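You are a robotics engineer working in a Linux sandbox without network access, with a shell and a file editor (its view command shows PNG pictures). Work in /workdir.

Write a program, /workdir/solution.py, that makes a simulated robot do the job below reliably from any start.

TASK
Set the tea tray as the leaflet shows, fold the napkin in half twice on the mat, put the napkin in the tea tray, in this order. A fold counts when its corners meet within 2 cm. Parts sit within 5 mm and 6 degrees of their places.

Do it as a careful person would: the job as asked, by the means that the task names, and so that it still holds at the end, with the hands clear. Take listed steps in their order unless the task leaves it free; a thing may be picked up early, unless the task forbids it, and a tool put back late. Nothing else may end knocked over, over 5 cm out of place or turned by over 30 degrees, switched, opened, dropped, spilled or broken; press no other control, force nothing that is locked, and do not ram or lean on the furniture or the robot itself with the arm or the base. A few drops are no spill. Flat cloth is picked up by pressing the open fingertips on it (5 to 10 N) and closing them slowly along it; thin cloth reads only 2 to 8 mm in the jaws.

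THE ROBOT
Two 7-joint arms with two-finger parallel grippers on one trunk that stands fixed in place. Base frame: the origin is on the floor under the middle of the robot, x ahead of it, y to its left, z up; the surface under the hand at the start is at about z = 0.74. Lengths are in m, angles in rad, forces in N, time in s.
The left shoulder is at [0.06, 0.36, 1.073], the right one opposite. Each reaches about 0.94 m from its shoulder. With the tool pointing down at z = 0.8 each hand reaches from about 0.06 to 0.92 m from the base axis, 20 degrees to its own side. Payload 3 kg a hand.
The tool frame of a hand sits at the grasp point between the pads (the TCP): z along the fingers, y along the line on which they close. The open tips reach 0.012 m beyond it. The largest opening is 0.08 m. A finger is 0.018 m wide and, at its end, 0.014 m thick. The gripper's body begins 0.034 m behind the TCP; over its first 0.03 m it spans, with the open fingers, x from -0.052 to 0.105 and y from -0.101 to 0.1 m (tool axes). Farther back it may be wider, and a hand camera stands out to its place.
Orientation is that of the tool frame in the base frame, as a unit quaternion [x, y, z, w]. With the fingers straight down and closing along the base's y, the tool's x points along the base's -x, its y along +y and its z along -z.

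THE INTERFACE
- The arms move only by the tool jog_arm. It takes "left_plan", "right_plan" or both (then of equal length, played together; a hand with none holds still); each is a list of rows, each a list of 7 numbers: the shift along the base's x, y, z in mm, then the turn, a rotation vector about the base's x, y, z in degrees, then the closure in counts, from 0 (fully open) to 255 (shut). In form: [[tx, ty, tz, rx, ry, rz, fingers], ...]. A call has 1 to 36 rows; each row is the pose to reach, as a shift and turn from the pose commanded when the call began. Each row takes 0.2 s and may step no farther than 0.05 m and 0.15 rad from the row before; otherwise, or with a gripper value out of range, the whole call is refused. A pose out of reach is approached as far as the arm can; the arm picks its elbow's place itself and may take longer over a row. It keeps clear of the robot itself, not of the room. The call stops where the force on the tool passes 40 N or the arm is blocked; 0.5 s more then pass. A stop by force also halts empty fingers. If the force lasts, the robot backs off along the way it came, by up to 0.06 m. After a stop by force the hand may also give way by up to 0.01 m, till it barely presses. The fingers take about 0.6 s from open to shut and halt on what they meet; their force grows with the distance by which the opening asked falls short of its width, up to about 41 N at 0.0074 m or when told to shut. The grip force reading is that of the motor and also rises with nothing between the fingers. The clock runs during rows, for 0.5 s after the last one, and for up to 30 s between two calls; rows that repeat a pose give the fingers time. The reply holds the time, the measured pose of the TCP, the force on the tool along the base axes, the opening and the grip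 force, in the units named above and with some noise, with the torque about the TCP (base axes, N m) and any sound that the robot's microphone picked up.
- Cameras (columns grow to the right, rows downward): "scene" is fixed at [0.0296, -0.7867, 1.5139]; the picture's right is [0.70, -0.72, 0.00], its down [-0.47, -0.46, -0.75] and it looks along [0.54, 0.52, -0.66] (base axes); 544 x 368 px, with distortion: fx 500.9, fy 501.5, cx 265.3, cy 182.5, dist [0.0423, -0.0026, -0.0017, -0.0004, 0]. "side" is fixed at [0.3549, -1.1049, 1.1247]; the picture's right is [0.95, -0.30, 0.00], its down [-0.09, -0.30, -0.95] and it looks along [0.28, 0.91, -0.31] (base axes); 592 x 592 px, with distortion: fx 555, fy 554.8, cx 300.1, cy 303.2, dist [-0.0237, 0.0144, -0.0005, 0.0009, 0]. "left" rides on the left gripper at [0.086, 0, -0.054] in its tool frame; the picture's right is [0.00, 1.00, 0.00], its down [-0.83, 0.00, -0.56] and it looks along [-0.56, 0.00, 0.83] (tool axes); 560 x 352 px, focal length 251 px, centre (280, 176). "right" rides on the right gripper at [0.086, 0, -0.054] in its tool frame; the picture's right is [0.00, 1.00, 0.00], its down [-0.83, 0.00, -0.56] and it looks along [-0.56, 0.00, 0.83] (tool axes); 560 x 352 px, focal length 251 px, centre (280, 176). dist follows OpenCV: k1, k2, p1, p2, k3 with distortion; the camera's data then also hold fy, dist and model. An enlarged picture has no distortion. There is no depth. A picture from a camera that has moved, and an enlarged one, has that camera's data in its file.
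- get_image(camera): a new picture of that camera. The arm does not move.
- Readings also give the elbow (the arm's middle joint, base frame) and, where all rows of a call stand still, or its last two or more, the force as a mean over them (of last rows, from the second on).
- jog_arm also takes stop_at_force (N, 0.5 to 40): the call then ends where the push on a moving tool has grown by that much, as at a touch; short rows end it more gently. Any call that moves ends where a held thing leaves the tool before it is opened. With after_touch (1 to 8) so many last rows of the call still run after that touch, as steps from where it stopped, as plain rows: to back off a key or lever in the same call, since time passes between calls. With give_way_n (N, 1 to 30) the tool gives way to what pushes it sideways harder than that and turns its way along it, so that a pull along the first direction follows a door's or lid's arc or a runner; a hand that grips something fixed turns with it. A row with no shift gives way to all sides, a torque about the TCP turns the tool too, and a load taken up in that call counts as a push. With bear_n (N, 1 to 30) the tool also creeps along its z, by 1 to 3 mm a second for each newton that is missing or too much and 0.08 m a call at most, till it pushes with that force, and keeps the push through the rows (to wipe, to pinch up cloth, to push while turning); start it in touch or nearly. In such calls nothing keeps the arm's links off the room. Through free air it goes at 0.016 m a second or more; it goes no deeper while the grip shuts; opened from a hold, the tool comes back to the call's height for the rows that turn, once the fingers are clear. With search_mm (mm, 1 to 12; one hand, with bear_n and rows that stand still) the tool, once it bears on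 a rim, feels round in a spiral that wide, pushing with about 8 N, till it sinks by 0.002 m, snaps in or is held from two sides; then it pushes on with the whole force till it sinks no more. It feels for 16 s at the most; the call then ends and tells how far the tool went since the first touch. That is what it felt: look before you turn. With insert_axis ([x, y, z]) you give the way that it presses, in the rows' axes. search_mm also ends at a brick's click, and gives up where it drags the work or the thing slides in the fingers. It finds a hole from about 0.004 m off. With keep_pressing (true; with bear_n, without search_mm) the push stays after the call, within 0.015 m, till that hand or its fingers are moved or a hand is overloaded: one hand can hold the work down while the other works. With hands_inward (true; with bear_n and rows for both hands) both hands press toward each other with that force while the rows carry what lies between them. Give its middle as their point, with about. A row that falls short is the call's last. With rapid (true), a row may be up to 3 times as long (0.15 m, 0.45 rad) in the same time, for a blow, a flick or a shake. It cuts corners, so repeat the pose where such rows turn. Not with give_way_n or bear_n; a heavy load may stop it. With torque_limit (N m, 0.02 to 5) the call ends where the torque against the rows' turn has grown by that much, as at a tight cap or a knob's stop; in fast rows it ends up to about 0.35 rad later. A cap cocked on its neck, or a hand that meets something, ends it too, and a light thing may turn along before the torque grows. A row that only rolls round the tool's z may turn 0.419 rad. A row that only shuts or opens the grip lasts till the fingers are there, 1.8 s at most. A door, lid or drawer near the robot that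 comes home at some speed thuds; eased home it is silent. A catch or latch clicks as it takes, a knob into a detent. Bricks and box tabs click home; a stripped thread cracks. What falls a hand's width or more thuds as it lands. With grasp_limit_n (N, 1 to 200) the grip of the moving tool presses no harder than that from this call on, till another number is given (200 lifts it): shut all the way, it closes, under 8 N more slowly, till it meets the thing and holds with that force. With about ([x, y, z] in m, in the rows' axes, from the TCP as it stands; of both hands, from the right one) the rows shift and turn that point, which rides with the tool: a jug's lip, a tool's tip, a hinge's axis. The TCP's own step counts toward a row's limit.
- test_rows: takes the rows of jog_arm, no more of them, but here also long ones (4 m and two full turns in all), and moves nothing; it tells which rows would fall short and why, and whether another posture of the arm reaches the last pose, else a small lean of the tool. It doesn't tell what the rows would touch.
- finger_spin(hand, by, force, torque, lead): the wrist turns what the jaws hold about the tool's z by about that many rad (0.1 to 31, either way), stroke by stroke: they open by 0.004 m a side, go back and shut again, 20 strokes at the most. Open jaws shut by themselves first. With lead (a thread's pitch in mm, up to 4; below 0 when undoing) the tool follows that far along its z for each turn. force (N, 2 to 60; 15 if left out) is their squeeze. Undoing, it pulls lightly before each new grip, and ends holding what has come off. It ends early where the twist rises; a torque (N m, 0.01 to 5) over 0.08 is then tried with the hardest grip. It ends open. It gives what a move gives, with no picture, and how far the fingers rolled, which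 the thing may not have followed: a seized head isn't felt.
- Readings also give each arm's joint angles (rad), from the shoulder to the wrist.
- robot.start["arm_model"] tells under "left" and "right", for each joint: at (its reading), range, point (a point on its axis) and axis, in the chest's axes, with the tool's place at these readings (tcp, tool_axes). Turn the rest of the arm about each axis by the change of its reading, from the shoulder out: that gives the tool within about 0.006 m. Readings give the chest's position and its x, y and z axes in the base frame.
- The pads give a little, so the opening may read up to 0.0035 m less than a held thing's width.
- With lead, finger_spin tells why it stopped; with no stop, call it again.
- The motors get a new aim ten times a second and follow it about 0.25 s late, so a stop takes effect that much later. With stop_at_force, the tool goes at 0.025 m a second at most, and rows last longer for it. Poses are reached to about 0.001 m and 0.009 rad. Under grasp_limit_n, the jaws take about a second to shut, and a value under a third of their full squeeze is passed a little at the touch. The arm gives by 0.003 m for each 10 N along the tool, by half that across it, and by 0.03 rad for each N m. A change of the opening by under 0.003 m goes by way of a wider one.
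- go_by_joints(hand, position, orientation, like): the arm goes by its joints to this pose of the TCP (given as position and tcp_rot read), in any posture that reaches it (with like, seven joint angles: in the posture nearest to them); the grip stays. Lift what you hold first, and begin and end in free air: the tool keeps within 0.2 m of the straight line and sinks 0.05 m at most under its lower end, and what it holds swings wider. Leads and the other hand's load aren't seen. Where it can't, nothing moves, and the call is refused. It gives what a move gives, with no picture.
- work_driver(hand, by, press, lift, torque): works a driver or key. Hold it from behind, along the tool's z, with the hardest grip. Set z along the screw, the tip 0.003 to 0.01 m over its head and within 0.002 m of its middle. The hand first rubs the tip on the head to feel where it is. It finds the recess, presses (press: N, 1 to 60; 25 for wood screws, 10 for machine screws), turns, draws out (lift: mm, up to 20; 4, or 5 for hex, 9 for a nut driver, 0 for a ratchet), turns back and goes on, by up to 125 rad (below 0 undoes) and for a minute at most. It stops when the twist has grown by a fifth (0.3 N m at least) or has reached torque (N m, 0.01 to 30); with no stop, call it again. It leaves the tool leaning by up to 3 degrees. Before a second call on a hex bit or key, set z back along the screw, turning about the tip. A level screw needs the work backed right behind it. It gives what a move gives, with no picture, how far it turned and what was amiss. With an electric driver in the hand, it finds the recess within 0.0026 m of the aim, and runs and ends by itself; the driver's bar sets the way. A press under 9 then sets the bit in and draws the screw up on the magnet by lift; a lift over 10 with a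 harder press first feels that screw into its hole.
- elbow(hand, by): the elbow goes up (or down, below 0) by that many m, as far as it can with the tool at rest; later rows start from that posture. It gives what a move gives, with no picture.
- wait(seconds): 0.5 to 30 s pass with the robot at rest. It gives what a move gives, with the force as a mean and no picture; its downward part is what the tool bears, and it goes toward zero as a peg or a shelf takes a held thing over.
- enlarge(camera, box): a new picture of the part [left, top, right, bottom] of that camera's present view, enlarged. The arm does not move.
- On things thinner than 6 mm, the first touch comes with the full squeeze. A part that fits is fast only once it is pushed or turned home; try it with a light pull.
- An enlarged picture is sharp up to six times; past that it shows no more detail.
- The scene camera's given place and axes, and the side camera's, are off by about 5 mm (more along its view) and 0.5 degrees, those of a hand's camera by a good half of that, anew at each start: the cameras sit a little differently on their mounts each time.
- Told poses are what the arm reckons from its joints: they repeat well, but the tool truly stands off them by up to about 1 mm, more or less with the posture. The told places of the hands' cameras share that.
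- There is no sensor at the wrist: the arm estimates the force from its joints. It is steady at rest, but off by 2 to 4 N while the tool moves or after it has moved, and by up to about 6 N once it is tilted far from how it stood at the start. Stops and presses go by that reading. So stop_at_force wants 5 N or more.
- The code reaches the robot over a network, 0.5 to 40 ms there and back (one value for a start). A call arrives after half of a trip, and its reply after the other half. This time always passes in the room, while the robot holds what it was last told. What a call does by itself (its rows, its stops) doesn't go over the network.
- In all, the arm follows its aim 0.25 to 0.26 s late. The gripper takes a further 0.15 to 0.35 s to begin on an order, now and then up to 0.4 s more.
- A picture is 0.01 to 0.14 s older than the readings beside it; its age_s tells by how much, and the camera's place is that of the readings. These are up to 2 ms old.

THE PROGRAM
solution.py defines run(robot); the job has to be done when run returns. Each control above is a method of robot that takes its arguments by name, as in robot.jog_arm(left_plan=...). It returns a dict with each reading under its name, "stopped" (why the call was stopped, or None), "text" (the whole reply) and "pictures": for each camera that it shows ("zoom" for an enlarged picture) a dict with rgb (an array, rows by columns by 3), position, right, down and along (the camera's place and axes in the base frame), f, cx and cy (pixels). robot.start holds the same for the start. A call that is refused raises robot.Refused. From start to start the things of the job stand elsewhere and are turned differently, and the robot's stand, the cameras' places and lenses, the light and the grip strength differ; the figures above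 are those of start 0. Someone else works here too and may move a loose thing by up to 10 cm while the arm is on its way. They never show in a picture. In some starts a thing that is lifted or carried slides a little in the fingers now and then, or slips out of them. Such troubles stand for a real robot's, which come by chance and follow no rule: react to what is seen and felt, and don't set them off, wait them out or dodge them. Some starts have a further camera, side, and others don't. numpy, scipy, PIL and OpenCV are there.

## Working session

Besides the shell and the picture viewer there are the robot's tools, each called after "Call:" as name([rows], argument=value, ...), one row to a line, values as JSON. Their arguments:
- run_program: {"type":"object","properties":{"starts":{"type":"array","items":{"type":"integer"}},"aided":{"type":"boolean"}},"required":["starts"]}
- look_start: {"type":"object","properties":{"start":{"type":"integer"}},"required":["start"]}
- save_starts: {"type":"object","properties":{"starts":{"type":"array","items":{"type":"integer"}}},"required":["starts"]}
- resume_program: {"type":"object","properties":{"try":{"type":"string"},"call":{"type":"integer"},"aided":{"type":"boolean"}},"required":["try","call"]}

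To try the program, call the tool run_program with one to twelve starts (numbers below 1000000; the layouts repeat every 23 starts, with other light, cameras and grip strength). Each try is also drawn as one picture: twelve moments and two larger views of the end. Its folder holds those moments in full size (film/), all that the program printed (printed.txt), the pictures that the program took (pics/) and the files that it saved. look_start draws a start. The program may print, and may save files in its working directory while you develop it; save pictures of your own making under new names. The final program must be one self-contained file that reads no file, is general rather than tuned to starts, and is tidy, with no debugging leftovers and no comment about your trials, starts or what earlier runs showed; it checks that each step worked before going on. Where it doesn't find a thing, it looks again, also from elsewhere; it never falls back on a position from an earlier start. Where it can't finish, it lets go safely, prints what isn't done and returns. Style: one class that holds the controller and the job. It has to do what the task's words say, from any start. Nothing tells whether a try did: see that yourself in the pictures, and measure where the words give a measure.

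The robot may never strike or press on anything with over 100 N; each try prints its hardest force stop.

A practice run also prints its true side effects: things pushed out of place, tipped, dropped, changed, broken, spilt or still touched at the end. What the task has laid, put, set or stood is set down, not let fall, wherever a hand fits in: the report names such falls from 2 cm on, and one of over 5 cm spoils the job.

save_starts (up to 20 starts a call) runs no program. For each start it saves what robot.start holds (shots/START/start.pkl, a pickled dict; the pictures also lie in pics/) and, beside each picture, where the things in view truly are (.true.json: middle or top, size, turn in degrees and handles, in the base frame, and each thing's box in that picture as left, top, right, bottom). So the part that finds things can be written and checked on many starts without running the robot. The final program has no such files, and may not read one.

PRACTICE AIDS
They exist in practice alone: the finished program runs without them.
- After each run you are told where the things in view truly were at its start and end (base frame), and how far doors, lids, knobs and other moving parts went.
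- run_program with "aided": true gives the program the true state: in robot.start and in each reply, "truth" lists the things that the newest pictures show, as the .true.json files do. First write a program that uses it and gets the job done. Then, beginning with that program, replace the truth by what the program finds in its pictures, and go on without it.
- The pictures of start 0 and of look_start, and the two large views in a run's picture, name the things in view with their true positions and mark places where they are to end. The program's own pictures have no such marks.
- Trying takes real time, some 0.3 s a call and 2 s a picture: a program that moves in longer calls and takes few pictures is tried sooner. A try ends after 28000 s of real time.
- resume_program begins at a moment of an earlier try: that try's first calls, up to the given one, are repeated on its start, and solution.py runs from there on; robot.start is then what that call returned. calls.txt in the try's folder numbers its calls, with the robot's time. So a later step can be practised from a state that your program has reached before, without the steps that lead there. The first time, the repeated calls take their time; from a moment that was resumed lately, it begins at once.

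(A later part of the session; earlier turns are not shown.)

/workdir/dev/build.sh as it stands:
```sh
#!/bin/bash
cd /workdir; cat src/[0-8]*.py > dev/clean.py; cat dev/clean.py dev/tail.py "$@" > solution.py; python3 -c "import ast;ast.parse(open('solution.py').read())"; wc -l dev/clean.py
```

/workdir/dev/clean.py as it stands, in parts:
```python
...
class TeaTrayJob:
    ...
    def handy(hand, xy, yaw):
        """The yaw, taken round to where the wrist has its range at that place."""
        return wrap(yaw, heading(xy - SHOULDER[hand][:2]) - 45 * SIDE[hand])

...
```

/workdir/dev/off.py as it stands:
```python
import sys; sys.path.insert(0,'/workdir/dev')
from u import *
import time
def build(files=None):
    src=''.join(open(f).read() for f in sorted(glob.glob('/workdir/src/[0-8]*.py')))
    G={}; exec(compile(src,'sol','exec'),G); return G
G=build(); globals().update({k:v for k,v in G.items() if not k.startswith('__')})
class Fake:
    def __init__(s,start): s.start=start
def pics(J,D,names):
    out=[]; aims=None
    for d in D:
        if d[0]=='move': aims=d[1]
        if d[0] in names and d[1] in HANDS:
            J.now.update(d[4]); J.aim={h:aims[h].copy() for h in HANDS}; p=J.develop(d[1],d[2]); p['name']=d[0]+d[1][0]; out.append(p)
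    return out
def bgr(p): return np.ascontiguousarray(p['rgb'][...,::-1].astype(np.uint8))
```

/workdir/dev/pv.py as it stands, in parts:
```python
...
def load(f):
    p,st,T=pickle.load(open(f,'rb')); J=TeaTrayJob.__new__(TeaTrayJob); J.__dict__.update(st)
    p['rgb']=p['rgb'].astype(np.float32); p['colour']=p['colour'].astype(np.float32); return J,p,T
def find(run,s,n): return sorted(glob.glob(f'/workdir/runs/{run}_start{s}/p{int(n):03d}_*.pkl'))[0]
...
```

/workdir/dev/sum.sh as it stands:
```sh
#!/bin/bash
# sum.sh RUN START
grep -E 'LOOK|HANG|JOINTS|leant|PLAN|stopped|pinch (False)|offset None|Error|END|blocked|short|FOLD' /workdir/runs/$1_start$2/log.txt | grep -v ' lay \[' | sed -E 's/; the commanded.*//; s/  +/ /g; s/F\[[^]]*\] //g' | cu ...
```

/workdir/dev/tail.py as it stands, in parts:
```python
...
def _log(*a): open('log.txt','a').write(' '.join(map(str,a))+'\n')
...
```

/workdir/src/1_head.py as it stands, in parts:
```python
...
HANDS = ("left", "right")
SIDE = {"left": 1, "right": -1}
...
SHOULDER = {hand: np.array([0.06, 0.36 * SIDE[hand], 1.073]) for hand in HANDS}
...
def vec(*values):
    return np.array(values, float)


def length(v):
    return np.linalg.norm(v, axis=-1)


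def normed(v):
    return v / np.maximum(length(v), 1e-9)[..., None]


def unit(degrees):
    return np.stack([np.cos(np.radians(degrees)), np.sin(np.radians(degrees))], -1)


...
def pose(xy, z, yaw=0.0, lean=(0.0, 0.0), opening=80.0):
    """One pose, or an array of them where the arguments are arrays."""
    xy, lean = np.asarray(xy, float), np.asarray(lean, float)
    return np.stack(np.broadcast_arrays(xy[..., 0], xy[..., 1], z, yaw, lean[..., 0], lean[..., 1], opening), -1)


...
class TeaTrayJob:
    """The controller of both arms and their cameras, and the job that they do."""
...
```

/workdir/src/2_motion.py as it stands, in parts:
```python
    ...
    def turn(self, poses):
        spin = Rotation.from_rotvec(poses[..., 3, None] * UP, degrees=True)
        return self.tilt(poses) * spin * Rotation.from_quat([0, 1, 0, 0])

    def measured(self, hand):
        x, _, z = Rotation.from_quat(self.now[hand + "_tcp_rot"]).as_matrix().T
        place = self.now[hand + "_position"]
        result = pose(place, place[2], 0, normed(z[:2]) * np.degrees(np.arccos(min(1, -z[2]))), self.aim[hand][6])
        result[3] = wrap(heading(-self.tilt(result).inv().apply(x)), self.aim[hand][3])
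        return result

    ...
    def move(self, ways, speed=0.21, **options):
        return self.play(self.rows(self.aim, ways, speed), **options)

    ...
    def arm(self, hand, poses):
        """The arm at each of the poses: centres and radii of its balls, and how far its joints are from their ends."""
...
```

View /workdir/dev/a.png

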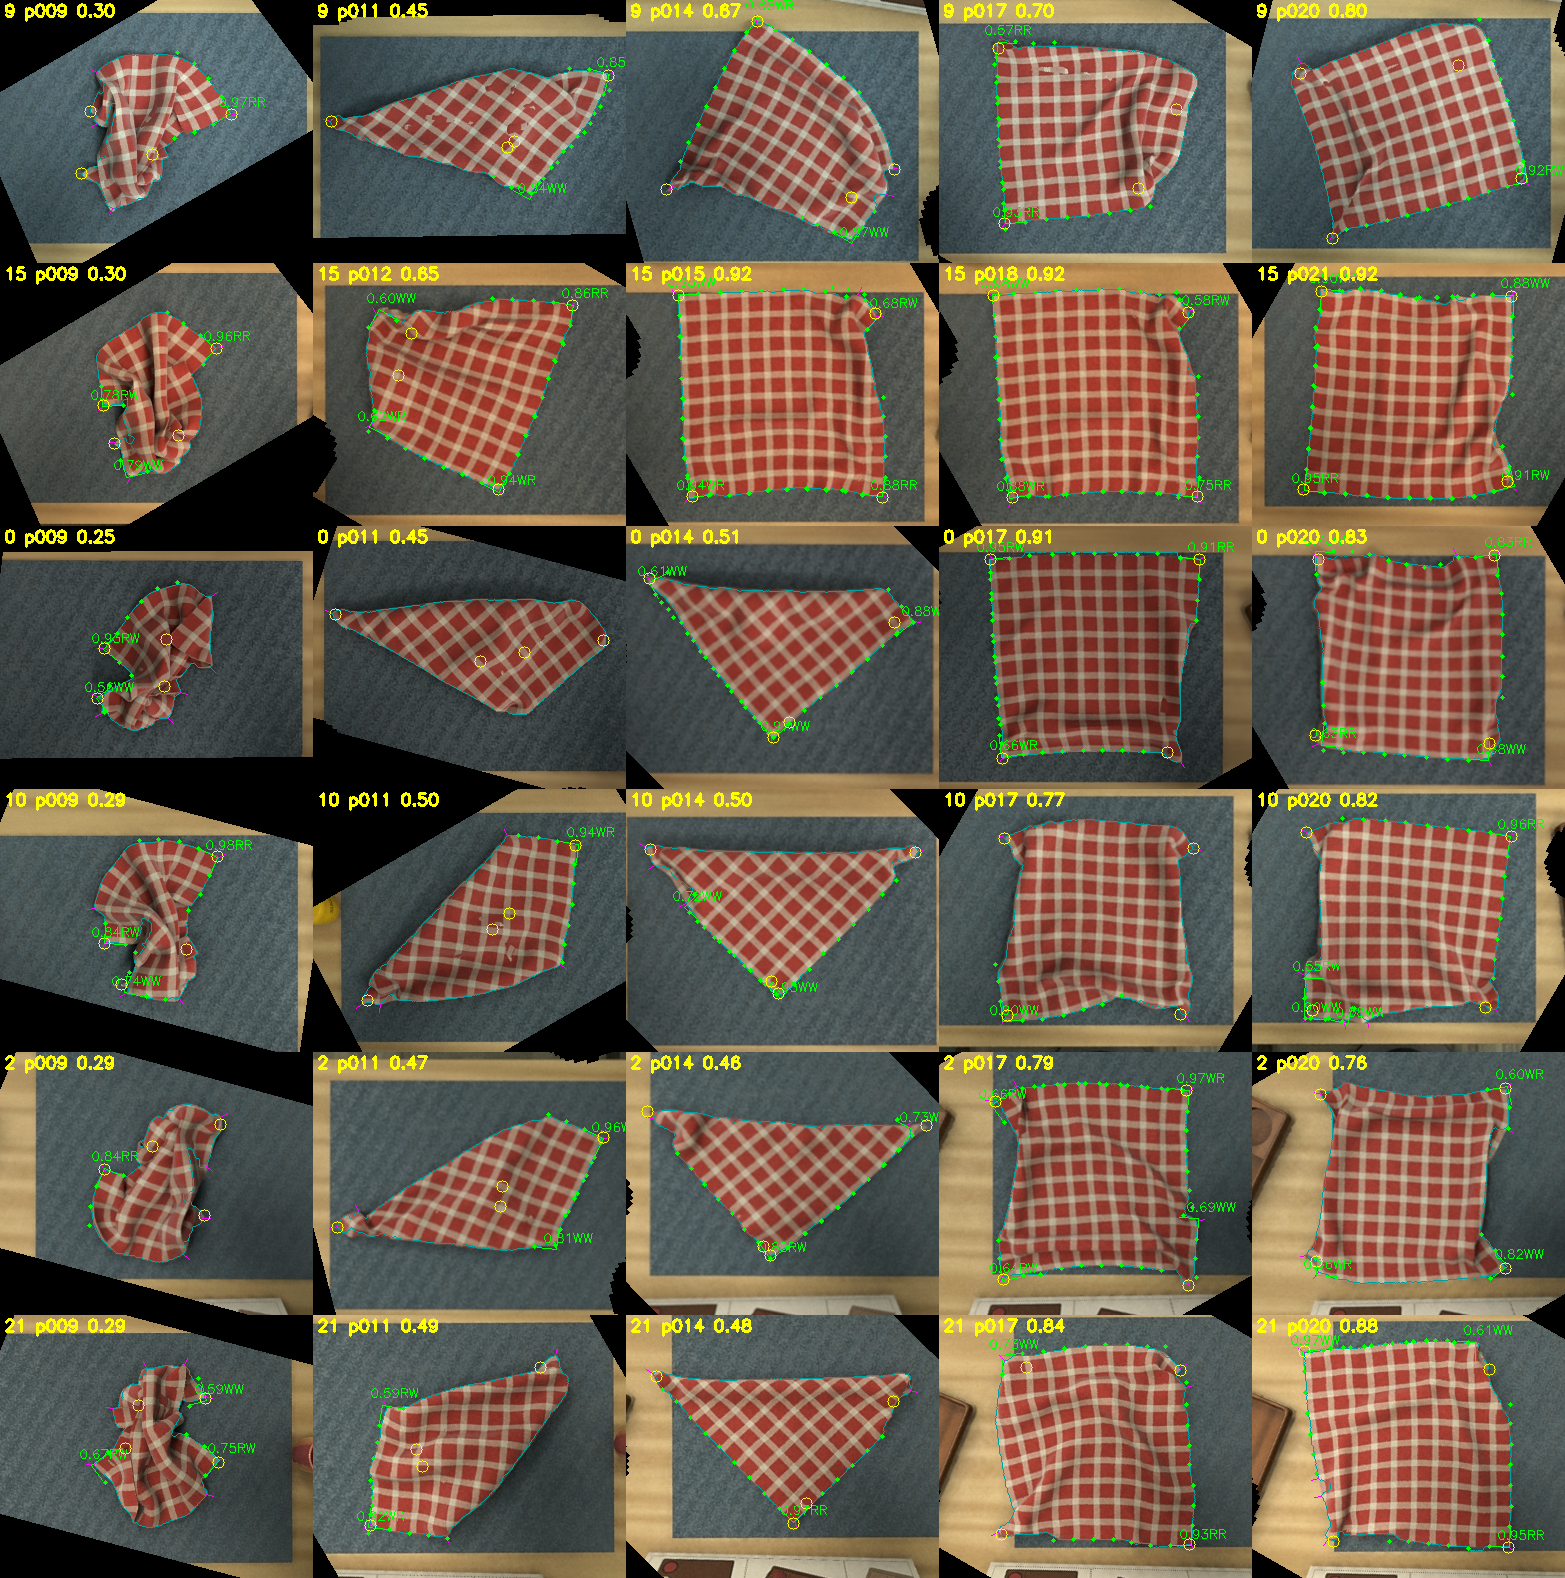

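```bash
cd /workdir; ls runs/050_start15/hang* runs/050_start0/hang* runs/050_start10/hang* runs/050_start2/hang*; cat dev/mont.py; for s in 2 21 1 16 5 4; do echo "== $s"; dev/sum.sh 050 $s 150 | grep -v JOINTS; done
```

```text
runs/050_start0/hang010.png
runs/050_start0/hang013.png
runs/050_start0/hang016.png
runs/050_start0/hang019.png
runs/050_start10/hang010.png
runs/050_start10/hang013.png
runs/050_start10/hang016.png
runs/050_start10/hang019.png
runs/050_start15/hang011.png
runs/050_start15/hang014.png
runs/050_start15/hang017.png
runs/050_start15/hang020.png
runs/050_start2/hang010.png
runs/050_start2/hang013.png
runs/050_start2/hang016.png
runs/050_start2/hang019.png
import sys, cv2, numpy as np
def mont(ims, cols, out, scale=1.0, labels=None):
    ims=[cv2.imread(i) if isinstance(i,str) else i for i in ims]
    ims=[cv2.resize(i,None,fx=scale,fy=scale,interpolation=cv2.INTER_AREA if scale<1 else cv2.INTER_CUBIC) for i in ims]
    h=max(i.shape[0] for i in ims); w=max(i.shape[1] for i in ims)
    rows=(len(ims)+cols-1)//cols
    M=np.zeros((rows*h,cols*w,3),np.uint8)
    for k,i in enumerate(ims):
        if i.ndim==2: i=cv2.cvtColor(i,cv2.COLOR_GRAY2BGR)
        r,c=divmod(k,cols); M[r*h:r*h+i.shape[0],c*w:c*w+i.shape[1]]=i
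        if labels: cv2.putText(M,str(labels[k]),(c*w+4,r*h+16),0,0.55,(0,255,255),2)
    cv2.imwrite(out,M)
if __name__=='__main__':
    out,cols,scale=sys.argv[1],int(sys.argv[2]),float(sys.argv[3])
    fs=sys.argv[4:]
    mont(fs,cols,out,scale,[f.split('/')[-1][:-4] for f in fs])
== 2
 23.7 #16 LOOK p9 area 0.29 0.84RR[3, 1]
 PLAN rope cost 0.27 site [0.6782, 0.0974, 104.7957] r [0.69 0.029] 203>-75 t0 L12
 HANG z [0.786, 0.94, 1.19, 0.91] sides [0.177, 0.253, 0.286, 0.148] [2.7]
 66.6 #29 LOOK p11 area 0.47 0.96WW[3, 6] 0.80WW[6, 1]
 PLAN triangle cost 0.17 site [0.7744, -0.0661, -0.2043] l [0.685 0.106] -78>-90 t0 L0 r [ 0.806 -0.248] 109>90 t0 L0
 HANG z [0.998, 0.807, 1.017, 0.799] sides [0.328, 0.275, 0.289, 0.324] [2.7, 2.0]
 107.6 #44 LOOK p14 area 0.46 0.85RW[9, 7] 0.73WW[1, 9]
 PLAN sheet cost 1.21 site [0.5796, -0.0054, 179.7957] r [ 0.765 -0.229] 92>45 t0 L44 l [ 0.608 -0.048] -9>-45 t0 L44
 HANG z [1.043, 0.836, 0.825, 1.039] sides [0.218, 0.272, 0.218, 0.294] [3.1, 2.0]
 151.9 #64 LOOK p17 area 0.79 0.97WR[8, 6] 0.69WW[1, 3] 0.64RW[8, 2] 0.64RW[1, 9]
 PLAN sheet cost 1.39 site [0.8197, 0.0237, -0.2043] l [0.805 0.122] -127>-135 t-12 L12 r [ 0.819 -0.134] 131>135 t-12 L24
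 HANG z [0.789, 1.042, 1.085, 0.828] sides [0.253, 0.278, 0.258, 0.248] [2.3, 1.6]
 187.5 #80 LOOK p20 area 0.76 0.82WW[2, 1] 0.60WR[1, 2] 0.56WR[1, 1]
END 187.5 {tea caddy:[0.5509, -0.4629, 0.74], sugar tin:[0.7637, -0.4354, 0.74], milk powder tin:[0.8899, -0.4752, 0.74], enamel cup:[0.6754, -0.4628,
== 21
 19.8 #15 LOOK p9 area 0.29 0.74RW[2, 1] 0.69RW[1, 1] 0.59WW[1, 1]
 PLAN rope cost 0.77 site [0.8317, -0.3175, 300.2131] r [ 0.71 -0.242] 93>120 t0 L0
 HANG z [0.912, 0.799, 0.888, 1.143] sides [0.13, 0.145, 0.255, 0.239] [1.4]
 48.3 #27 LOOK p11 area 0.49 0.92WR[4, 2] 0.60RW[7, 1]
 PLAN triangle cost 0.38 site [0.7758, -0.0845, 0.2131] l [ 0.613 -0.034] -55>-90 t-12 L12 r [ 0.826 -0.292] 159>90 t0 L0
 HANG z [0.812, 1.006, 0.784, 0.975] sides [0.303, 0.312, 0.263, 0.234] [2.2, 3.2]
 93.0 #46 LOOK p14 area 0.48 0.97RR[6, 9]
 PLAN sheet cost 0.99 site [0.5806, -0.0252, 180.2131] r [ 0.607 -0.091] -0>45 t0 L44 l [0.792 0.103] -119>-45 t0 L44
 HANG z [0.821, 1.086, 1.053, 0.814] sides [0.269, 0.281, 0.245, 0.252] [2.2, 2.2]
 134.2 #63 LOOK p17 area 0.84 0.93RR[8, 7] 0.73WW[1, 8]
 PLAN sheet cost 1.78 site [0.5806, -0.0252, 180.2131] r [ 0.574 -0.154] 44>45 t-12 L44 l [0.59 0.101] -47>-45 t-12 L44
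 HANG z [0.833, 1.059, 1.046, 0.811] sides [0.233, 0.253, 0.235, 0.291] [1.8, 2.5]
 176.7 #79 LOOK p20 area 0.88 0.97WW[6, 8] 0.95RR[7, 6] 0.62WW[8, 0]
END 176.7 {tea caddy:[0.5283, -0.4883, 0.74], sugar tin:[0.7157, -0.5021, 0.74], milk powder tin:[0.8439, -0.5476, 0.74], enamel cup:[0.7214, -0.422, 
== 1
 20.8 #15 LOOK p9 area 0.30 0.82RR[4, 3] 0.76RW[2, 3] 0.63WW[2, 1]
 PLAN sheet cost 1.29 site [0.5588, -0.0454, 179.8598] r [ 0.639 -0.087] 68>45 t0 L32 l [0.625 0.058] -54>-45 t0 L44
 . l[0.8242, 0.0753, 1.0817] w0.0022 g36.7 r[0.8313, -0.1509, 1.0826] w0.0 g14.3 stopped in row 17 (right hand): the held thing left the tool
 62.8 #29 LOOK p12 area 0.15
 PLAN rope cost 1.78 site [0.7011, 0.1775, 74.8598] l [0.817 0.064] -48>-105 t22 L32
 HANG z [0.941, 1.105, 1.179, 0.972] sides [0.167, 0.126, 0.213, 0.095] [3.5]
 97.3 #42 LOOK p14 area 0.21 0.75WW[2, 2] 0.65WW[1, 2]
 PLAN rope cost 0.68 site [0.6775, 0.1475, 104.8598] r [0.728 0.014] 81>-75 t0 L24
 HANG z [1.178, 0.94, 0.773, 0.912] sides [0.248, 0.191, 0.162, 0.267] [2.2]
 131.5 #55 LOOK p16 area 0.37 0.84RR[4, 2] 0.69RW[7, 2] 0.68WR[2, 1]
 PLAN sheet cost 1.56 site [0.5588, -0.0454, 179.8598] r [ 0.79 -0.23] 100>45 t0 L32 l [ 0.717 -0.066] -2>-45 t11 L44
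 HANG z [0.84, 0.959, 1.051, 0.843] sides [0.141, 0.229, 0.244, 0.185] [2.2, 1.6]
 166.5 #70 LOOK p19 area 0.52 0.97RW[7, 6] 0.92WR[3, 7] 0.62WR[1, 1]
END 166.5 {tea caddy:[0.8653, -0.374, 0.74], sugar tin:[0.7755, -0.4472, 0.74], milk powder tin:[0.6899, -0.3441, 0.74], enamel cup:[0.5635, -0.4313, 
== 16
 19.7 #15 LOOK p9 area 0.31 0.95RW[2, 1] 0.90RR[4, 2]
 PLAN sheet cost 0.22 site [0.559, -0.045, 179.8217] r [ 0.673 -0.132] 89>45 t0 L32 l [0.73 0.033] -127>-45 t0 L44
 HANG z [0.764, 0.829, 1.036, 1.063] sides [0.265, 0.208, 0.283, 0.305] [1.8, 2.2]
 54.3 #30 LOOK p12 area 0.91 0.97WW[9, 9] 0.87RW[9, 9] 0.69RR[9, 1] 0.60WR[7, 0] 0.58WW[0, 8]
 PLAN sheet cost 1.05 site [0.7991, -0.0157, -0.1783] l [0.783 0.088] -127>-135 t0 L12 r [ 0.82 -0.173] 134>135 t-12 L12
 HANG z [1.062, 1.031, 0.83, 0.804] sides [0.286, 0.206, 0.321, 0.262] [1.8, 1.8]
 107.6 #49 LOOK p15 area 0.76 0.91RW[9, 8] 0.62WW[2, 1]
 PLAN sheet cost 1.38 site [0.559, -0.045, 179.8217] r [ 0.535 -0.112] 36>45 t0 L32 l [0.594 0.129] -62>-45 t0 L44
 . r[0.5331, -0.1138, 0.7553] w0.0515 g0.0 stopped in row 5 (right hand): the force on the tool passed its limit at 40 N (the readings are from after 
 . r[0.5345, -0.114, 0.7555] w0.0 g18.5 stopped in row 9 (right hand): the force on the tool passed its limit at 40 N (the readings are from after the
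 -> pinch False
 154.0 #71 LOOK p18 area 0.74 0.93RW[9, 8] 0.70WW[3, 9]
 PLAN sheet cost 1.28 site [0.559, -0.045, 179.8217] r [ 0.788 -0.149] 151>45 t0 L32 l [ 0.524 -0.083] 31>-45 t-12 L44
 . l[0.5847, -0.0588, 1.0067] w0.0642 g0.0 r[0.6228, -0.243, 1.0369] w0.046 g0.0 left hand out of reach, approached as far as the arm can: row 12 (row
 . l[0.583, -0.0598, 1.0012] w0.0462 g0.0 r[0.6338, -0.2357, 1.0212] w0.046 g0.1 left hand out of reach, approached as far as the arm can: row 1 (row 
 . l[0.5834, -0.0598, 0.7596] w0.0037 g0.3 r[0.6345, -0.2364, 0.7555] w0.0057 g0.1 stopped in row 8 (right hand): the force on the tool passed its lim
 HANG z [1.059, 0.834, 0.804, 0.982] sides [0.239, 0.227, 0.181, 0.236] [2.2, 1.8]
 238.1 #95 LOOK p21 area 0.71 0.61WW[1, 3] 0.57WW[9, 4]
END 238.1 {tea caddy:[0.542, -0.3596, 0.74], sugar tin:[0.8718, -0.38, 0.74], milk powder tin:[0.6372, -0.3318, 0.74], enamel cup:[0.7245, -0.4427, 0.
== 5
 19.8 #15 LOOK p9 area 0.26
 PLAN rope cost 1.63 site [0.6298, 0.1548, 90.1765] r [ 0.642 -0.058] 213>90 t0 L11
 HANG z [0.866, 0.918, 1.059, 1.01] sides [0.076, 0.161, 0.061, 0.15] [2.2]
 50.4 #28 LOOK p11 area 0.36 0.76WW[4, 4] 0.69WW[4, 1]
 PLAN rope cost 0.67 site [0.6298, 0.1548, 90.1765] r [ 0.666 -0.142] -68>90 t0 L11
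 HANG z [1.179, 0.905, 0.763, 0.909] sides [0.28, 0.148, 0.154, 0.275] [2.2]
 88.2 #40 LOOK p13 area 0.42 0.81RR[1, 5]
 PLAN triangle cost 0.03 site [0.7953, -0.0147, 0.1765] l [0.628 0.163] -80>-90 t0 L0 r [ 0.671 -0.235] 89>90 t0 L0
 HANG z [1.002, 0.789, 0.999, 0.818] sides [0.296, 0.308, 0.261, 0.306] [2.2, 2.2]
 122.4 #55 LOOK p16 area 0.44 0.64WW[0, 2]
 PLAN sheet cost 1.57 site [0.5802, 0.0146, 180.1765] r [ 0.798 -0.208] 94>45 t0 L44 l [ 0.647 -0.035] -3>-45 t0 L44
 HANG z [0.788, 0.832, 1.065, 1.064] sides [0.283, 0.235, 0.309, 0.276] [2.2, 2.0]
 160.2 #70 LOOK p19 area 0.79 0.98WW[9, 9] 0.75WW[9, 1]
END 160.2 {tea caddy:[0.5206, -0.3628, 0.74], sugar tin:[0.7281, -0.3287, 0.74], milk powder tin:[0.9189, -0.3867, 0.74], enamel cup:[0.6977, -0.4369,
== 4
 19.2 #15 LOOK p9 area 0.31 0.97RR[3, 2] 0.72RW[1, 1] 0.64WR[2, 0]
 PLAN sheet cost 0.94 site [0.5578, -0.0317, 179.7282] r [ 0.706 -0.135] 100>45 t0 L32 l [0.68 0.04] -87>-45 t0 L44
 HANG z [0.877, 0.834, 1.049, 0.928] sides [0.128, 0.248, 0.252, 0.052] [1.8, 2.1]
 76.5 #38 LOOK p12 area 0.56 0.90WR[9, 7] 0.90WW[7, 1] 0.59RR[1, 9]
 PLAN sheet cost 0.58 site [0.7979, -0.0029, -0.2718] l [ 0.79 -0.016] -161>-135 t-24 L24 r [ 0.717 -0.181] 116>135 t11 L11
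 . l[0.4855, 0.1147, 1.0722] w0.0 g20.8 r[0.4757, -0.1334, 1.0785] w0.0018 g21.4 stopped in row 21 (left hand): the held thing left the tool
 . l[0.4874, 0.1133, 0.8702] w0.0 g20.6 r[0.4763, -0.1333, 0.8698] w0.0018 g21.8 the left forearm leant on something, up to 18 N / stopped in row 36 (
 stopped = self.call("jog_arm", **plans, **options)["stopped"]
END 117.1 {tea caddy:[0.5336, -0.4132, 0.74], sugar tin:[0.7345, -0.467, 0.74], milk powder tin:[0.8401, -0.4742, 0.74], enamel cup:[0.6407, -0.4056, 
```

```bash
cd /workdir; python3 dev/mont.py dev/a.png 3 1.0 runs/050_start15/hang0{14,17,20}.png runs/050_start0/hang0{16,19}.png runs/050_start10/hang016.png runs/050_start10/hang019.png runs/050_start21/hang0{16,19}.png
```

```text
(no output)
```

View /workdir/dev/a.png

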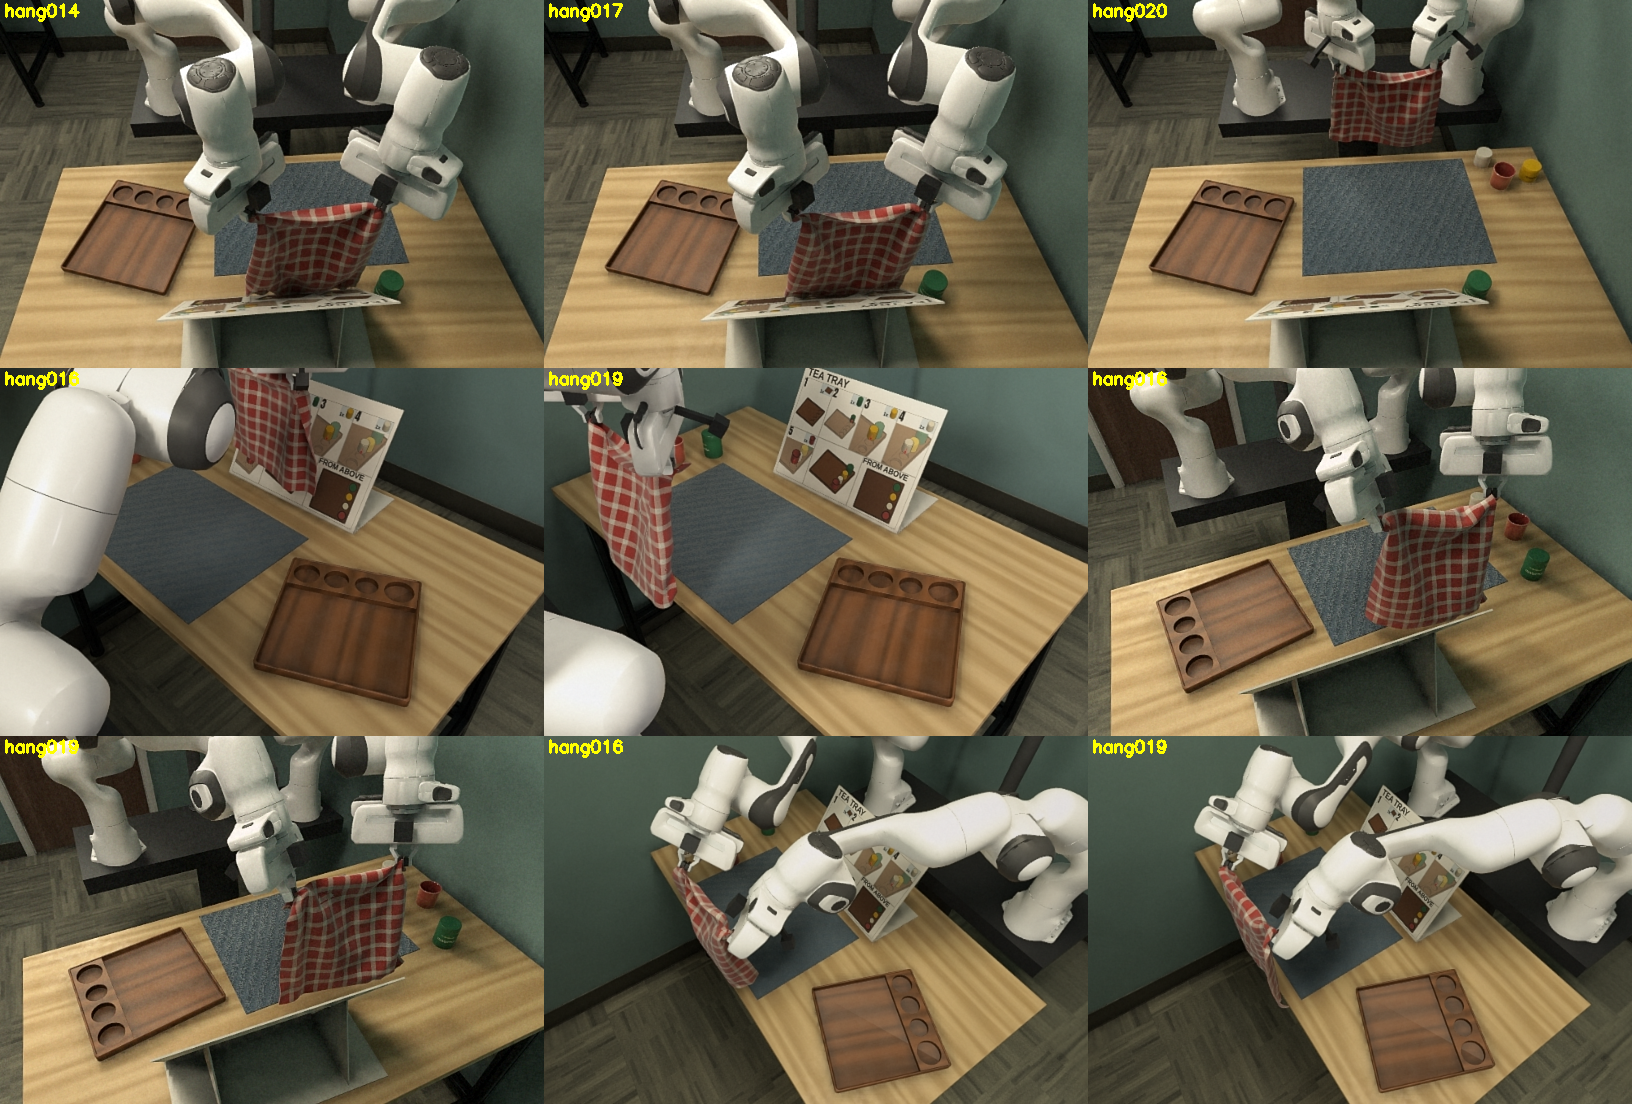

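```bash
cd /workdir; ls runs/050_start12 | head -30; sed -n 60,66p runs/050_start12/calls.txt | cut -c1-300; cat dev/t13.py; cat dev/pv.py | head -20
```

```text
calls.txt
film
film.png
hang010.png
hang013.png
hang016.png
log.txt
p001_survey.pkl
p002_survey.pkl
p003_survey.pkl
p004_survey.pkl
p005_survey.pkl
p006_survey.pkl
p007_survey.pkl
p008_survey.pkl
p009_look.pkl
p010_lay.pkl
p011_look.pkl
p012_lay.pkl
p013_lay.pkl
p014_look.pkl
p015_lay.pkl
p016_lay.pkl
p017_look.pkl
p018_lay.pkl
p019_lay.pkl
p020_look.pkl
p021_look.pkl
pics
printed.txt
60 135.6 s jog_arm
61 137.2 s jog_arm
62 140.1 s jog_arm
63 143.5 s jog_arm
64 147.8 s jog_arm
65 147.8 s get_image
66 151.7 s jog_arm
from pv import *
for s in sys.argv[2:]:
  for f in sorted(glob.glob(f'/workdir/runs/{sys.argv[1]}_start{s}/p*.pkl'))[7:34:1]:
    J,p,T=load(f); o=[]
    for h in HANDS:
        m=J.measured(h); c,r,j=J.arm(h,m[None]); e=(c[0,-9]+c[0,-5])/2; d=vec(*J.now[h+'_elbow'])-e
        o.append(f"{h[0]} {m[:3].round(2)} y{m[3]:.0f} j{j[0]:.3f} d{d.round(2)}"+(f" {np.round(J.now[h+'_joint angles'],1)}" if length(d)>.08 else ''))
    line=' | '.join(o)
    if line!=globals().get('last') and 'look' in f or 'offset' in f and p['hand']=='left': print(f.split('/')[-1][:4],line)
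    last=line
  print(J.wall)
import sys; sys.path.insert(0,'/workdir/dev')
from off import *
def load(f):
    p,st,T=pickle.load(open(f,'rb')); J=TeaTrayJob.__new__(TeaTrayJob); J.__dict__.update(st)
    p['rgb']=p['rgb'].astype(np.float32); p['colour']=p['colour'].astype(np.float32); return J,p,T
def find(run,s,n): return sorted(glob.glob(f'/workdir/runs/{run}_start{s}/p{int(n):03d}_*.pkl'))[0]
def draw(J,p,cloth,t=None,half=(.25,.28),res=.0012,c=None):
    if c is None: c=(cloth['inside'].min(0)+cloth['inside'].max(0))/2
    P=J.plane(c,half,res,.745)[::-1,::-1]; im=np.ascontiguousarray(np.nan_to_num(J.sample(p,p['rgb'],P))[...,::-1].astype(np.uint8))
    Q=lambda q: tuple(np.round(((P[0,0,:2]-np.array(q[:2]))/res)[::-1]).astype(int).tolist())
    if cloth:
        m=(J.read(cloth,P[...,:2])[...,0]>.5).astype(np.uint8); cv2.drawContours(im,cv2.findContours(m,0,1)[0],-1,(160,160,0),1)
        for tip,d in cloth['tips']: cv2.line(im,Q(tip),Q(tip-.012*d),(255,0,255),1)
        for k in cloth['corners']:
            for e,w in zip(k['edges'],k['walks']):
                cv2.line(im,Q(k['at']),Q(k['at']+.03*e),(0,255,0),1)
                for q in w[1:]: cv2.circle(im,Q(q),2,(0,255,0),-1)
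            cv2.putText(im,f"{k['score']:.2f}"+''.join('WR'[int(b>0)] for b in k['begins']),Q(k['at']+[.012,.02]),0,.42,(0,255,0),1)
    if t:
        for q in t['own_corners']: cv2.circle(im,Q(q),6,(0,255,255),1)
```

View /workdir/runs/050_start12/film.png

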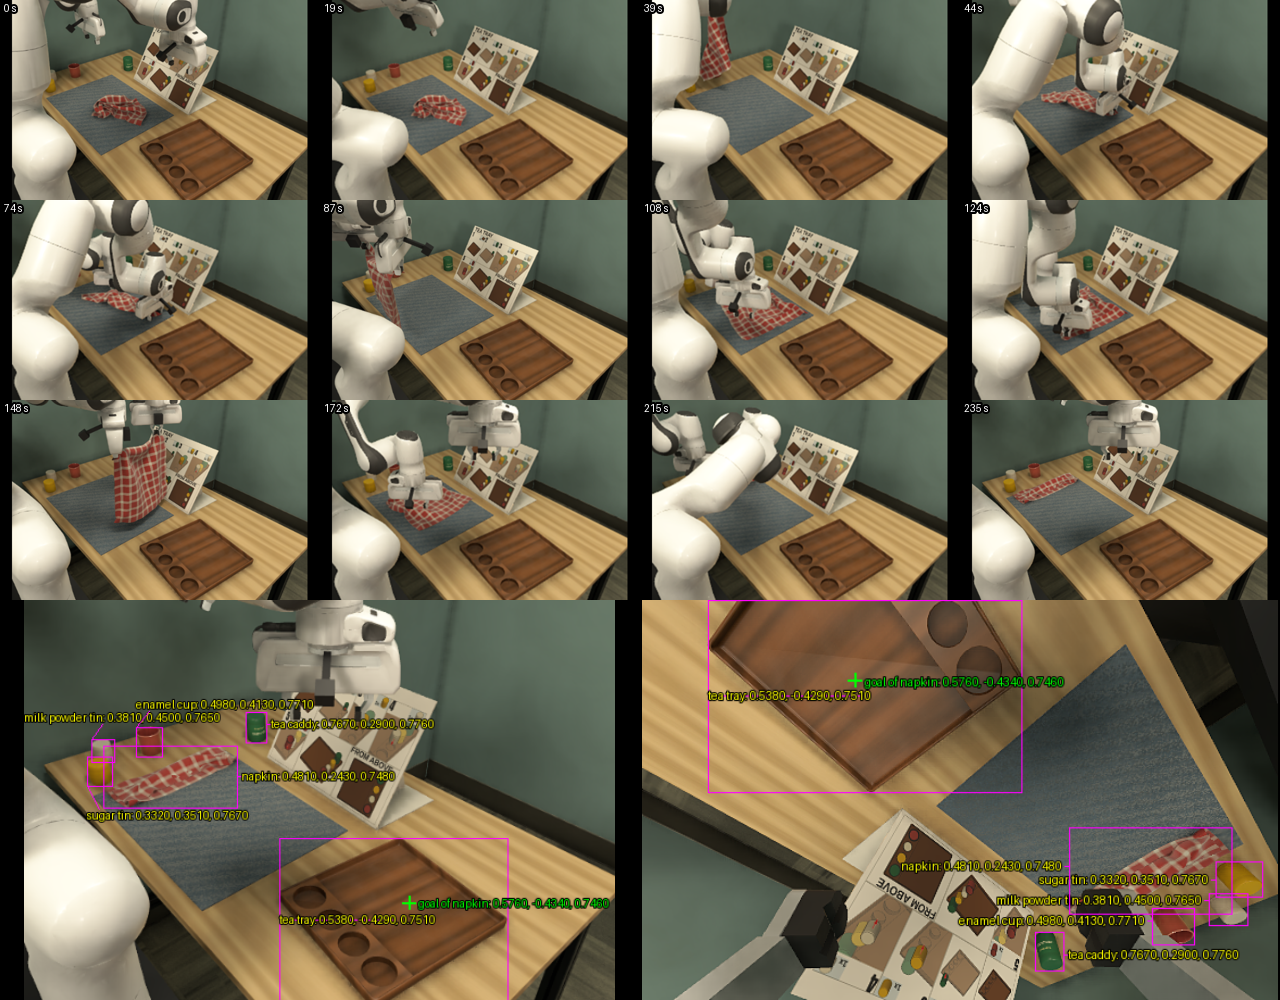

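```bash
cd /workdir/dev; cat > t13.py <<'E'
from pv import *
for s in sys.argv[2:]:
  for f in sorted(glob.glob(f'/workdir/runs/{sys.argv[1]}_start{s}/p*.pkl'))[7:34:1]:
    J,p,T=load(f); o=[]
    for h in HANDS:
        m=J.measured(h); c,r,j=J.arm(h,m[None]); e=(c[0,-9]+c[0,-5])/2; d=vec(*J.now[h+'_elbow'])-e
        o.append(f"{h[0]} {m[:3].round(2)} y{m[3]:.0f} d{d.round(2)}"+(f" {np.round(J.now[h+'_joint angles'],1)}" if length(d)>.08 else ''))
    line=' | '.join(o)
    if line!=globals().get('last'): print(f.split('/')[-1][:9],line)
    last=line
  print(J.wall)
E
python3 t13.py 050 12 3 | sed -E 's/ +/ /g'; python3 -c "
import pickle; s=pickle.load(open('/workdir/shots/0/start.pkl','rb'))
for j in s['arm_model']['left']['joints'] if 'joints' in s['arm_model']['left'] else s['arm_model']['left']: print(j)
"
```

```text
p008_surv l [0.53 0.2 1.07] y-170 d[ 0. 0.01 -0. ] | r [ 0.53 -0.2 1.07] y170 d[ 0. -0.01 0. ]
p009_look l [0.47 0.33 1.2 ] y-45 d[ 0. -0. -0.] | r [ 0.43 -0.06 1.14] y195 d[-0.01 0.01 0. ]
p010_lay. l [0.47 0.33 1.12] y-45 d[-0. -0. 0.] | r [ 0.51 -0.13 0.85] y69 d[ 0. -0.01 0. ]
p011_look l [0.57 0.06 1.13] y15 d[ 0.01 0.02 -0. ] | r [ 0.47 -0.33 1.2 ] y45 d[-0. 0.02 0. ]
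p012_lay. l [0.57 0.12 0.85] y-135 d[ 0.02 0.05 -0. ] | r [ 0.58 -0.16 0.85] y97 d[ 0.01 -0.03 -0. ]
p014_look l [ 0.45 -0.07 1.13] y-150 d[ 0.01 0.01 -0. ] | r [ 0.47 -0.33 1.2 ] y45 d[-0. 0.02 0. ]
p015_lay. l [0.4 0.13 0.85] y-60 d[ 0.02 0.03 -0. ] | r [ 0.36 -0.13 0.85] y39 d[ 0. -0. -0.]
p017_look l [0.46 0.07 1.13] y-135 d[-0.04 -0.04 -0.01] | r [ 0.47 -0.33 1.12] y45 d[ 0. -0.02 -0. ]
p018_lay. l [ 0.37 -0.06 0.85] y46 d[ 0.06 0.05 -0.01] | r [ 0.64 -0.02 0.85] y-29 d[ 0. -0. 0.]
p020_look l [0.41 0.28 1.03] y-2 d[ 0.01 0.05 -0. ] | r [0.56 0.17 1. ] y-35 d[ 0.1 -0.1 -0.07] [-0. 1. 1.2 1.4 -0.5 1.2 1.6]
p021_look l [0.59 0.25 1.16] y-0 d[0. 0.01 0. ] | r [ 0.47 -0.33 1.12] y45 d[ 0. 0. -0.]
0.5530000000000013
p008_surv l [0.53 0.2 1.07] y-170 d[ 0. 0.01 -0. ] | r [ 0.53 -0.2 1.07] y170 d[ 0. -0.01 -0. ]
p009_look l [0.38 0.07 1.14] y-195 d[-0.02 -0.02 -0. ] | r [ 0.47 -0.33 1.2 ] y45 d[ 0. -0. -0.]
p010_lay. l [0.48 0.11 0.85] y-105 d[ 0.01 0.01 -0. ] | r [ 0.47 -0.33 1.12] y45 d[-0. -0. -0.]
p011_look l [0.47 0.33 1.2 ] y-45 d[-0. -0.03 -0. ] | r [0.49 0.08 1.13] y-15 d[ 0.02 -0.02 -0. ]
p012_lay. l [0.47 0.33 1.12] y-45 d[-0. -0.02 -0. ] | r [ 0.36 -0.02 0.85] y73 d[ 0.02 -0.02 -0. ]
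p013_look l [0.49 0.11 1.13] y15 d[ 0. 0.01 -0. ] | r [ 0.47 -0.33 1.12] y45 d[ 0. -0. -0.]
p014_look l [0.4 0.13 1.16] y15 d[-0.02 -0.05 -0. ] | r [ 0.47 -0.33 1.12] y45 d[ 0. -0. -0.]
p015_lay. l [0.47 0.33 1.12] y-45 d[-0. -0.02 -0. ] | r [0.28 0.14 0.85] y-17 d[ 0.07 -0.03 -0.01]
p016_look l [0.49 0.11 1.13] y15 d[0. 0.01 0. ] | r [ 0.47 -0.33 1.12] y45 d[ 0. -0.01 -0. ]
p017_look l [0.38 0.2 1.16] y0 d[-0.02 -0.05 -0.01] | r [ 0.47 -0.33 1.12] y45 d[ 0. -0.01 -0. ]
p018_lay. l [0.47 0.33 1.12] y-45 d[-0. -0.01 -0. ] | r [0.35 0.24 0.85] y213 d[ 0.05 -0.02 -0.01]
p019_look l [0.47 0.33 1.2 ] y-45 d[-0. -0.02 -0. ] | r [0.39 0.08 1.13] y195 d[-0.02 0.02 -0. ]
0.6010000000000013
at
range
point
axis
slides
tcp
tool_axes
```

```bash
cd /workdir/dev; cat > t15.py <<'E'
from pv import *
J,p,T=load(find('050',3,12))
def gap(l,r):
    a,ra,_=J.arm('left',l[None]); b,rb,_=J.arm('right',r[None]); d=length(a[0][:,None]-b[0])-ra[:,None]-rb
    i,j=np.unravel_index(d.argmin(),d.shape); print(round(d.min(),3),i,j,'| arm-arm',d[19:,19:].min().round(3),'arm-wrist',min(d[19:,16:19].min(),d[16:19,19:].min()).round(3),'wrists',d[16:19,16:19].min().round(3))
rest=pose((.47,.33),1.12,-45)
for xy,z,yaw in [((.371,.1127),1.137,95),((.3,.176),1.07,30),((.3506,.241),.969,170)]: gap(rest,pose(xy,z,yaw,opening=0))
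gap(rest,pose((.4741,.2118),1.186,105,opening=0))
print('12'); gap(pose((.5803,.2434),.788,-120,opening=0),pose((.3368,.1813),.784,-30,opening=0))
gap(pose((.3507,.2179),1.0788,45,opening=0),pose((.607,.233),1.078,-45,opening=0))
print('ok sheet'); gap(pose((.46,.14),.76,-45,opening=0),pose((.46,-.11),.76,45,opening=0)); gap(pose((.7,.14),.76,-135,opening=0),pose((.7,-.11),.76,135,opening=0))
print('second'); gap(pose((.6,.0765),.76,-90,opening=0),pose((.6,-.0765),.76,90,-20*unit(-90),opening=0))
E
python3 t15.py; grep -h "meet the other\|robot itself\|own body" ../runs/0[345]*/log.txt | cut -c1-260 | sed -E 's/F\[[^]]*\] //g' | tail -12;  python3 -c "
import pickle; s=pickle.load(open('/workdir/shots/0/start.pkl','rb'))
for k,v in s['arm_model']['left'].items(): print(k,v)
"
```

```text
0.072 22 17 | arm-arm 0.133 arm-wrist 0.072 wrists 0.119
0.037 21 18 | arm-arm 0.09 arm-wrist 0.037 wrists 0.115
-0.002 8 17 | arm-arm 0.095 arm-wrist 0.019 wrists 0.043
0.003 17 16 | arm-arm 0.032 arm-wrist 0.009 wrists 0.003
12
0.012 21 18 | arm-arm 0.088 arm-wrist 0.012 wrists 0.131
0.031 16 25 | arm-arm 0.098 arm-wrist 0.031 wrists 0.137
ok sheet
0.087 8 12 | arm-arm 0.155 arm-wrist 0.162 wrists 0.13
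0.087 12 8 | arm-arm 0.121 arm-wrist 0.147 wrists 0.13
second
0.063 22 26 | arm-arm 0.063 arm-wrist 0.087 wrists 0.078
                . r[0.5131, 0.2916, 0.8615] w0.0799 g0.2 right hand out of reach, approached as far as the arm can: row 1 (row 1: the arm would meet the other arm; short by 0.02 m and 0.0 rad)
            . r[0.4741, 0.2118, 1.186] w0.0022 g44.0 right hand out of reach, approached as far as the arm can: row 23 (row 23: the arm would meet the other arm; short by 0.027 m and 0.087 rad)
            . l[0.5847, -0.0588, 1.0067] w0.0642 g0.0 r[0.6228, -0.243, 1.0369] w0.046 g0.0 left hand out of reach, approached as far as the arm can: row 12 (row 12: the arm would meet the other arm; short by 0.007 m and 0.0
              . l[0.583, -0.0598, 1.0012] w0.0462 g0.0 r[0.6338, -0.2357, 1.0212] w0.046 g0.1 left hand out of reach, approached as far as the arm can: row 1 (row 1: the arm would meet the other arm; short by 0.008 m and 0.0
            . r[0.371, 0.1129, 1.1371] w0.0019 g21.5 right hand out of reach, approached as far as the arm can: row 15 (row 15: the arm would meet the other arm; short by 0.017 m and 0.017 rad)
            . r[0.3711, 0.1127, 1.1371] w0.0019 g22.1 right hand out of reach, approached as far as the arm can: row 1 (row 1: the arm would meet the other arm; short by 0.03 m and 0.087 rad)
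            . r[0.3, 0.1761, 1.0697] w0.003 g22.1 right hand out of reach, approached as far as the arm can: row 12 (row 12: the arm would meet the other arm; short by 0.024 m and 0.105 rad)
            . r[0.3006, 0.1771, 1.0705] w0.003 g22.1 right hand out of reach, approached as far as the arm can: row 1 (row 1: the arm would meet the other arm; short by 0.008 m and 0.122 rad)
              . r[0.3006, 0.177, 1.0707] w0.0466 g0.0 right hand out of reach, approached as far as the arm can: row 1 (row 1: the arm would meet the other arm; short by 0.022 m and 0.0 rad)
            . r[0.3506, 0.2409, 0.9693] w0.0022 g22.2 right hand out of reach, approached as far as the arm can: row 8 (row 8: the arm would meet the other arm; short by 0.02 m and 0.052 rad)
            . r[0.3509, 0.241, 0.9697] w0.0022 g22.0 right hand out of reach, approached as far as the arm can: row 1 (row 1: the arm would meet the other arm; short by 0.009 m and 0.122 rad)
              . r[0.3509, 0.2409, 0.9697] w0.0462 g0.0 right hand out of reach, approached as far as the arm can: row 1 (row 1: the arm would meet the other arm; short by 0.023 m and 0.0 rad)
at [0.01012, -0.26808, 0.08412, 2.35026, 0.02566, 1.05837, 0.07871]
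range [[-2.86234, 2.86234], [-1.72788, 1.72788], [-2.86234, 2.86234], [0.10472, 3.03687], [-2.86234, 2.86234], [-0.57596, 3.12414], [-3.64774, 2.07694]]
point [[0.06, 0.36, 0.0], [0.06, 0.36, 0.0], [-0.0237, 0.3609, 0.3047], [0.0555, 0.3531, 0.3265], [0.4293, 0.3215, 0.2102], [0.4293, 0.3215, 0.2102], [0.5171, 0.3146, 0.1033]]
axis [[0.0, 0.0, -1.0], [0.0102, 0.9999, 0.0], [0.2649, -0.0027, -0.9643], [0.0911, 0.9956, 0.0223], [-0.869, 0.0686, 0.49], [0.0786, 0.9969, -0.0001], [-0.0004, 0.0002, 1.0]]
slides [False, False, False, False, False, False, False]
tcp [0.5171, 0.3145, 0.0033]
tool_axes [[-1.0, 0.0, -0.0004], [0.0, 1.0, -0.0002], [0.0004, -0.0002, -1.0]]
```

```bash
cd /workdir; cat > dev/x4.py <<'E'
def _run(s):
    rng=np.random.default_rng(int(abs(s.now['left_position'][0])*1e4)); out=[]
    s.move({h:[s.rest(h)] for h in HANDS})
    n=0
    while len(out)<150:
        c=vec(rng.uniform(.4,.8),rng.uniform(-.15,.15)); d=rng.uniform(.15,.33)*unit(90+rng.uniform(-90,90)); z=rng.choice([.8,.9,1.08])
        P={}
        for h in HANDS:
            xy=c+SIDE[h]*d/2; yaw=float(s.handy(h,xy,rng.uniform(-180,180))); 
            P[h]=pose(xy,max(z,1.08) ,yaw,rng.choice([0,12,22,-12,-24])*unit(yaw)+rng.choice([0,0,12,25])*normed(xy-SHOULDER[h][:2]),0)
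            P[h][2]=z+.05
        if min(s.arm(h,P[h][None])[2][0] for h in HANDS)<.015: continue
        a,ra,_=s.arm('left',P['left'][None]); b,rb,_=s.arm('right',P['right'][None]); g=(length(a[0][:,None]-b[0])-ra[:,None]-rb).min()
        if not 0<g<.1: continue
        plans={}
        for h in HANDS:
            poses=np.array([s.aim[h]+k*(P[h]-s.aim[h]) for k in np.linspace(.1,1,10)])
            turns=s.turn(poses)*Rotation.from_quat(s.now[h+'_tcp_rot']).inv()
            plans[h+'_plan']=np.c_[1000*(poses[:,:3]-s.now[h+'_position']),turns.as_rotvec(degrees=True),np.full(10,255)].tolist()
        r=s.robot.test_rows(**plans); out.append((P,r['text']))
        if len(out)<4: _log(list(r.keys()),r['text'],r.get('stopped'))
    pickle.dump(out,open('tr.pkl','wb'))
TeaTrayJob.run=_run
E
dev/build.sh dev/x4.py
```

```text
1399 dev/clean.py
```

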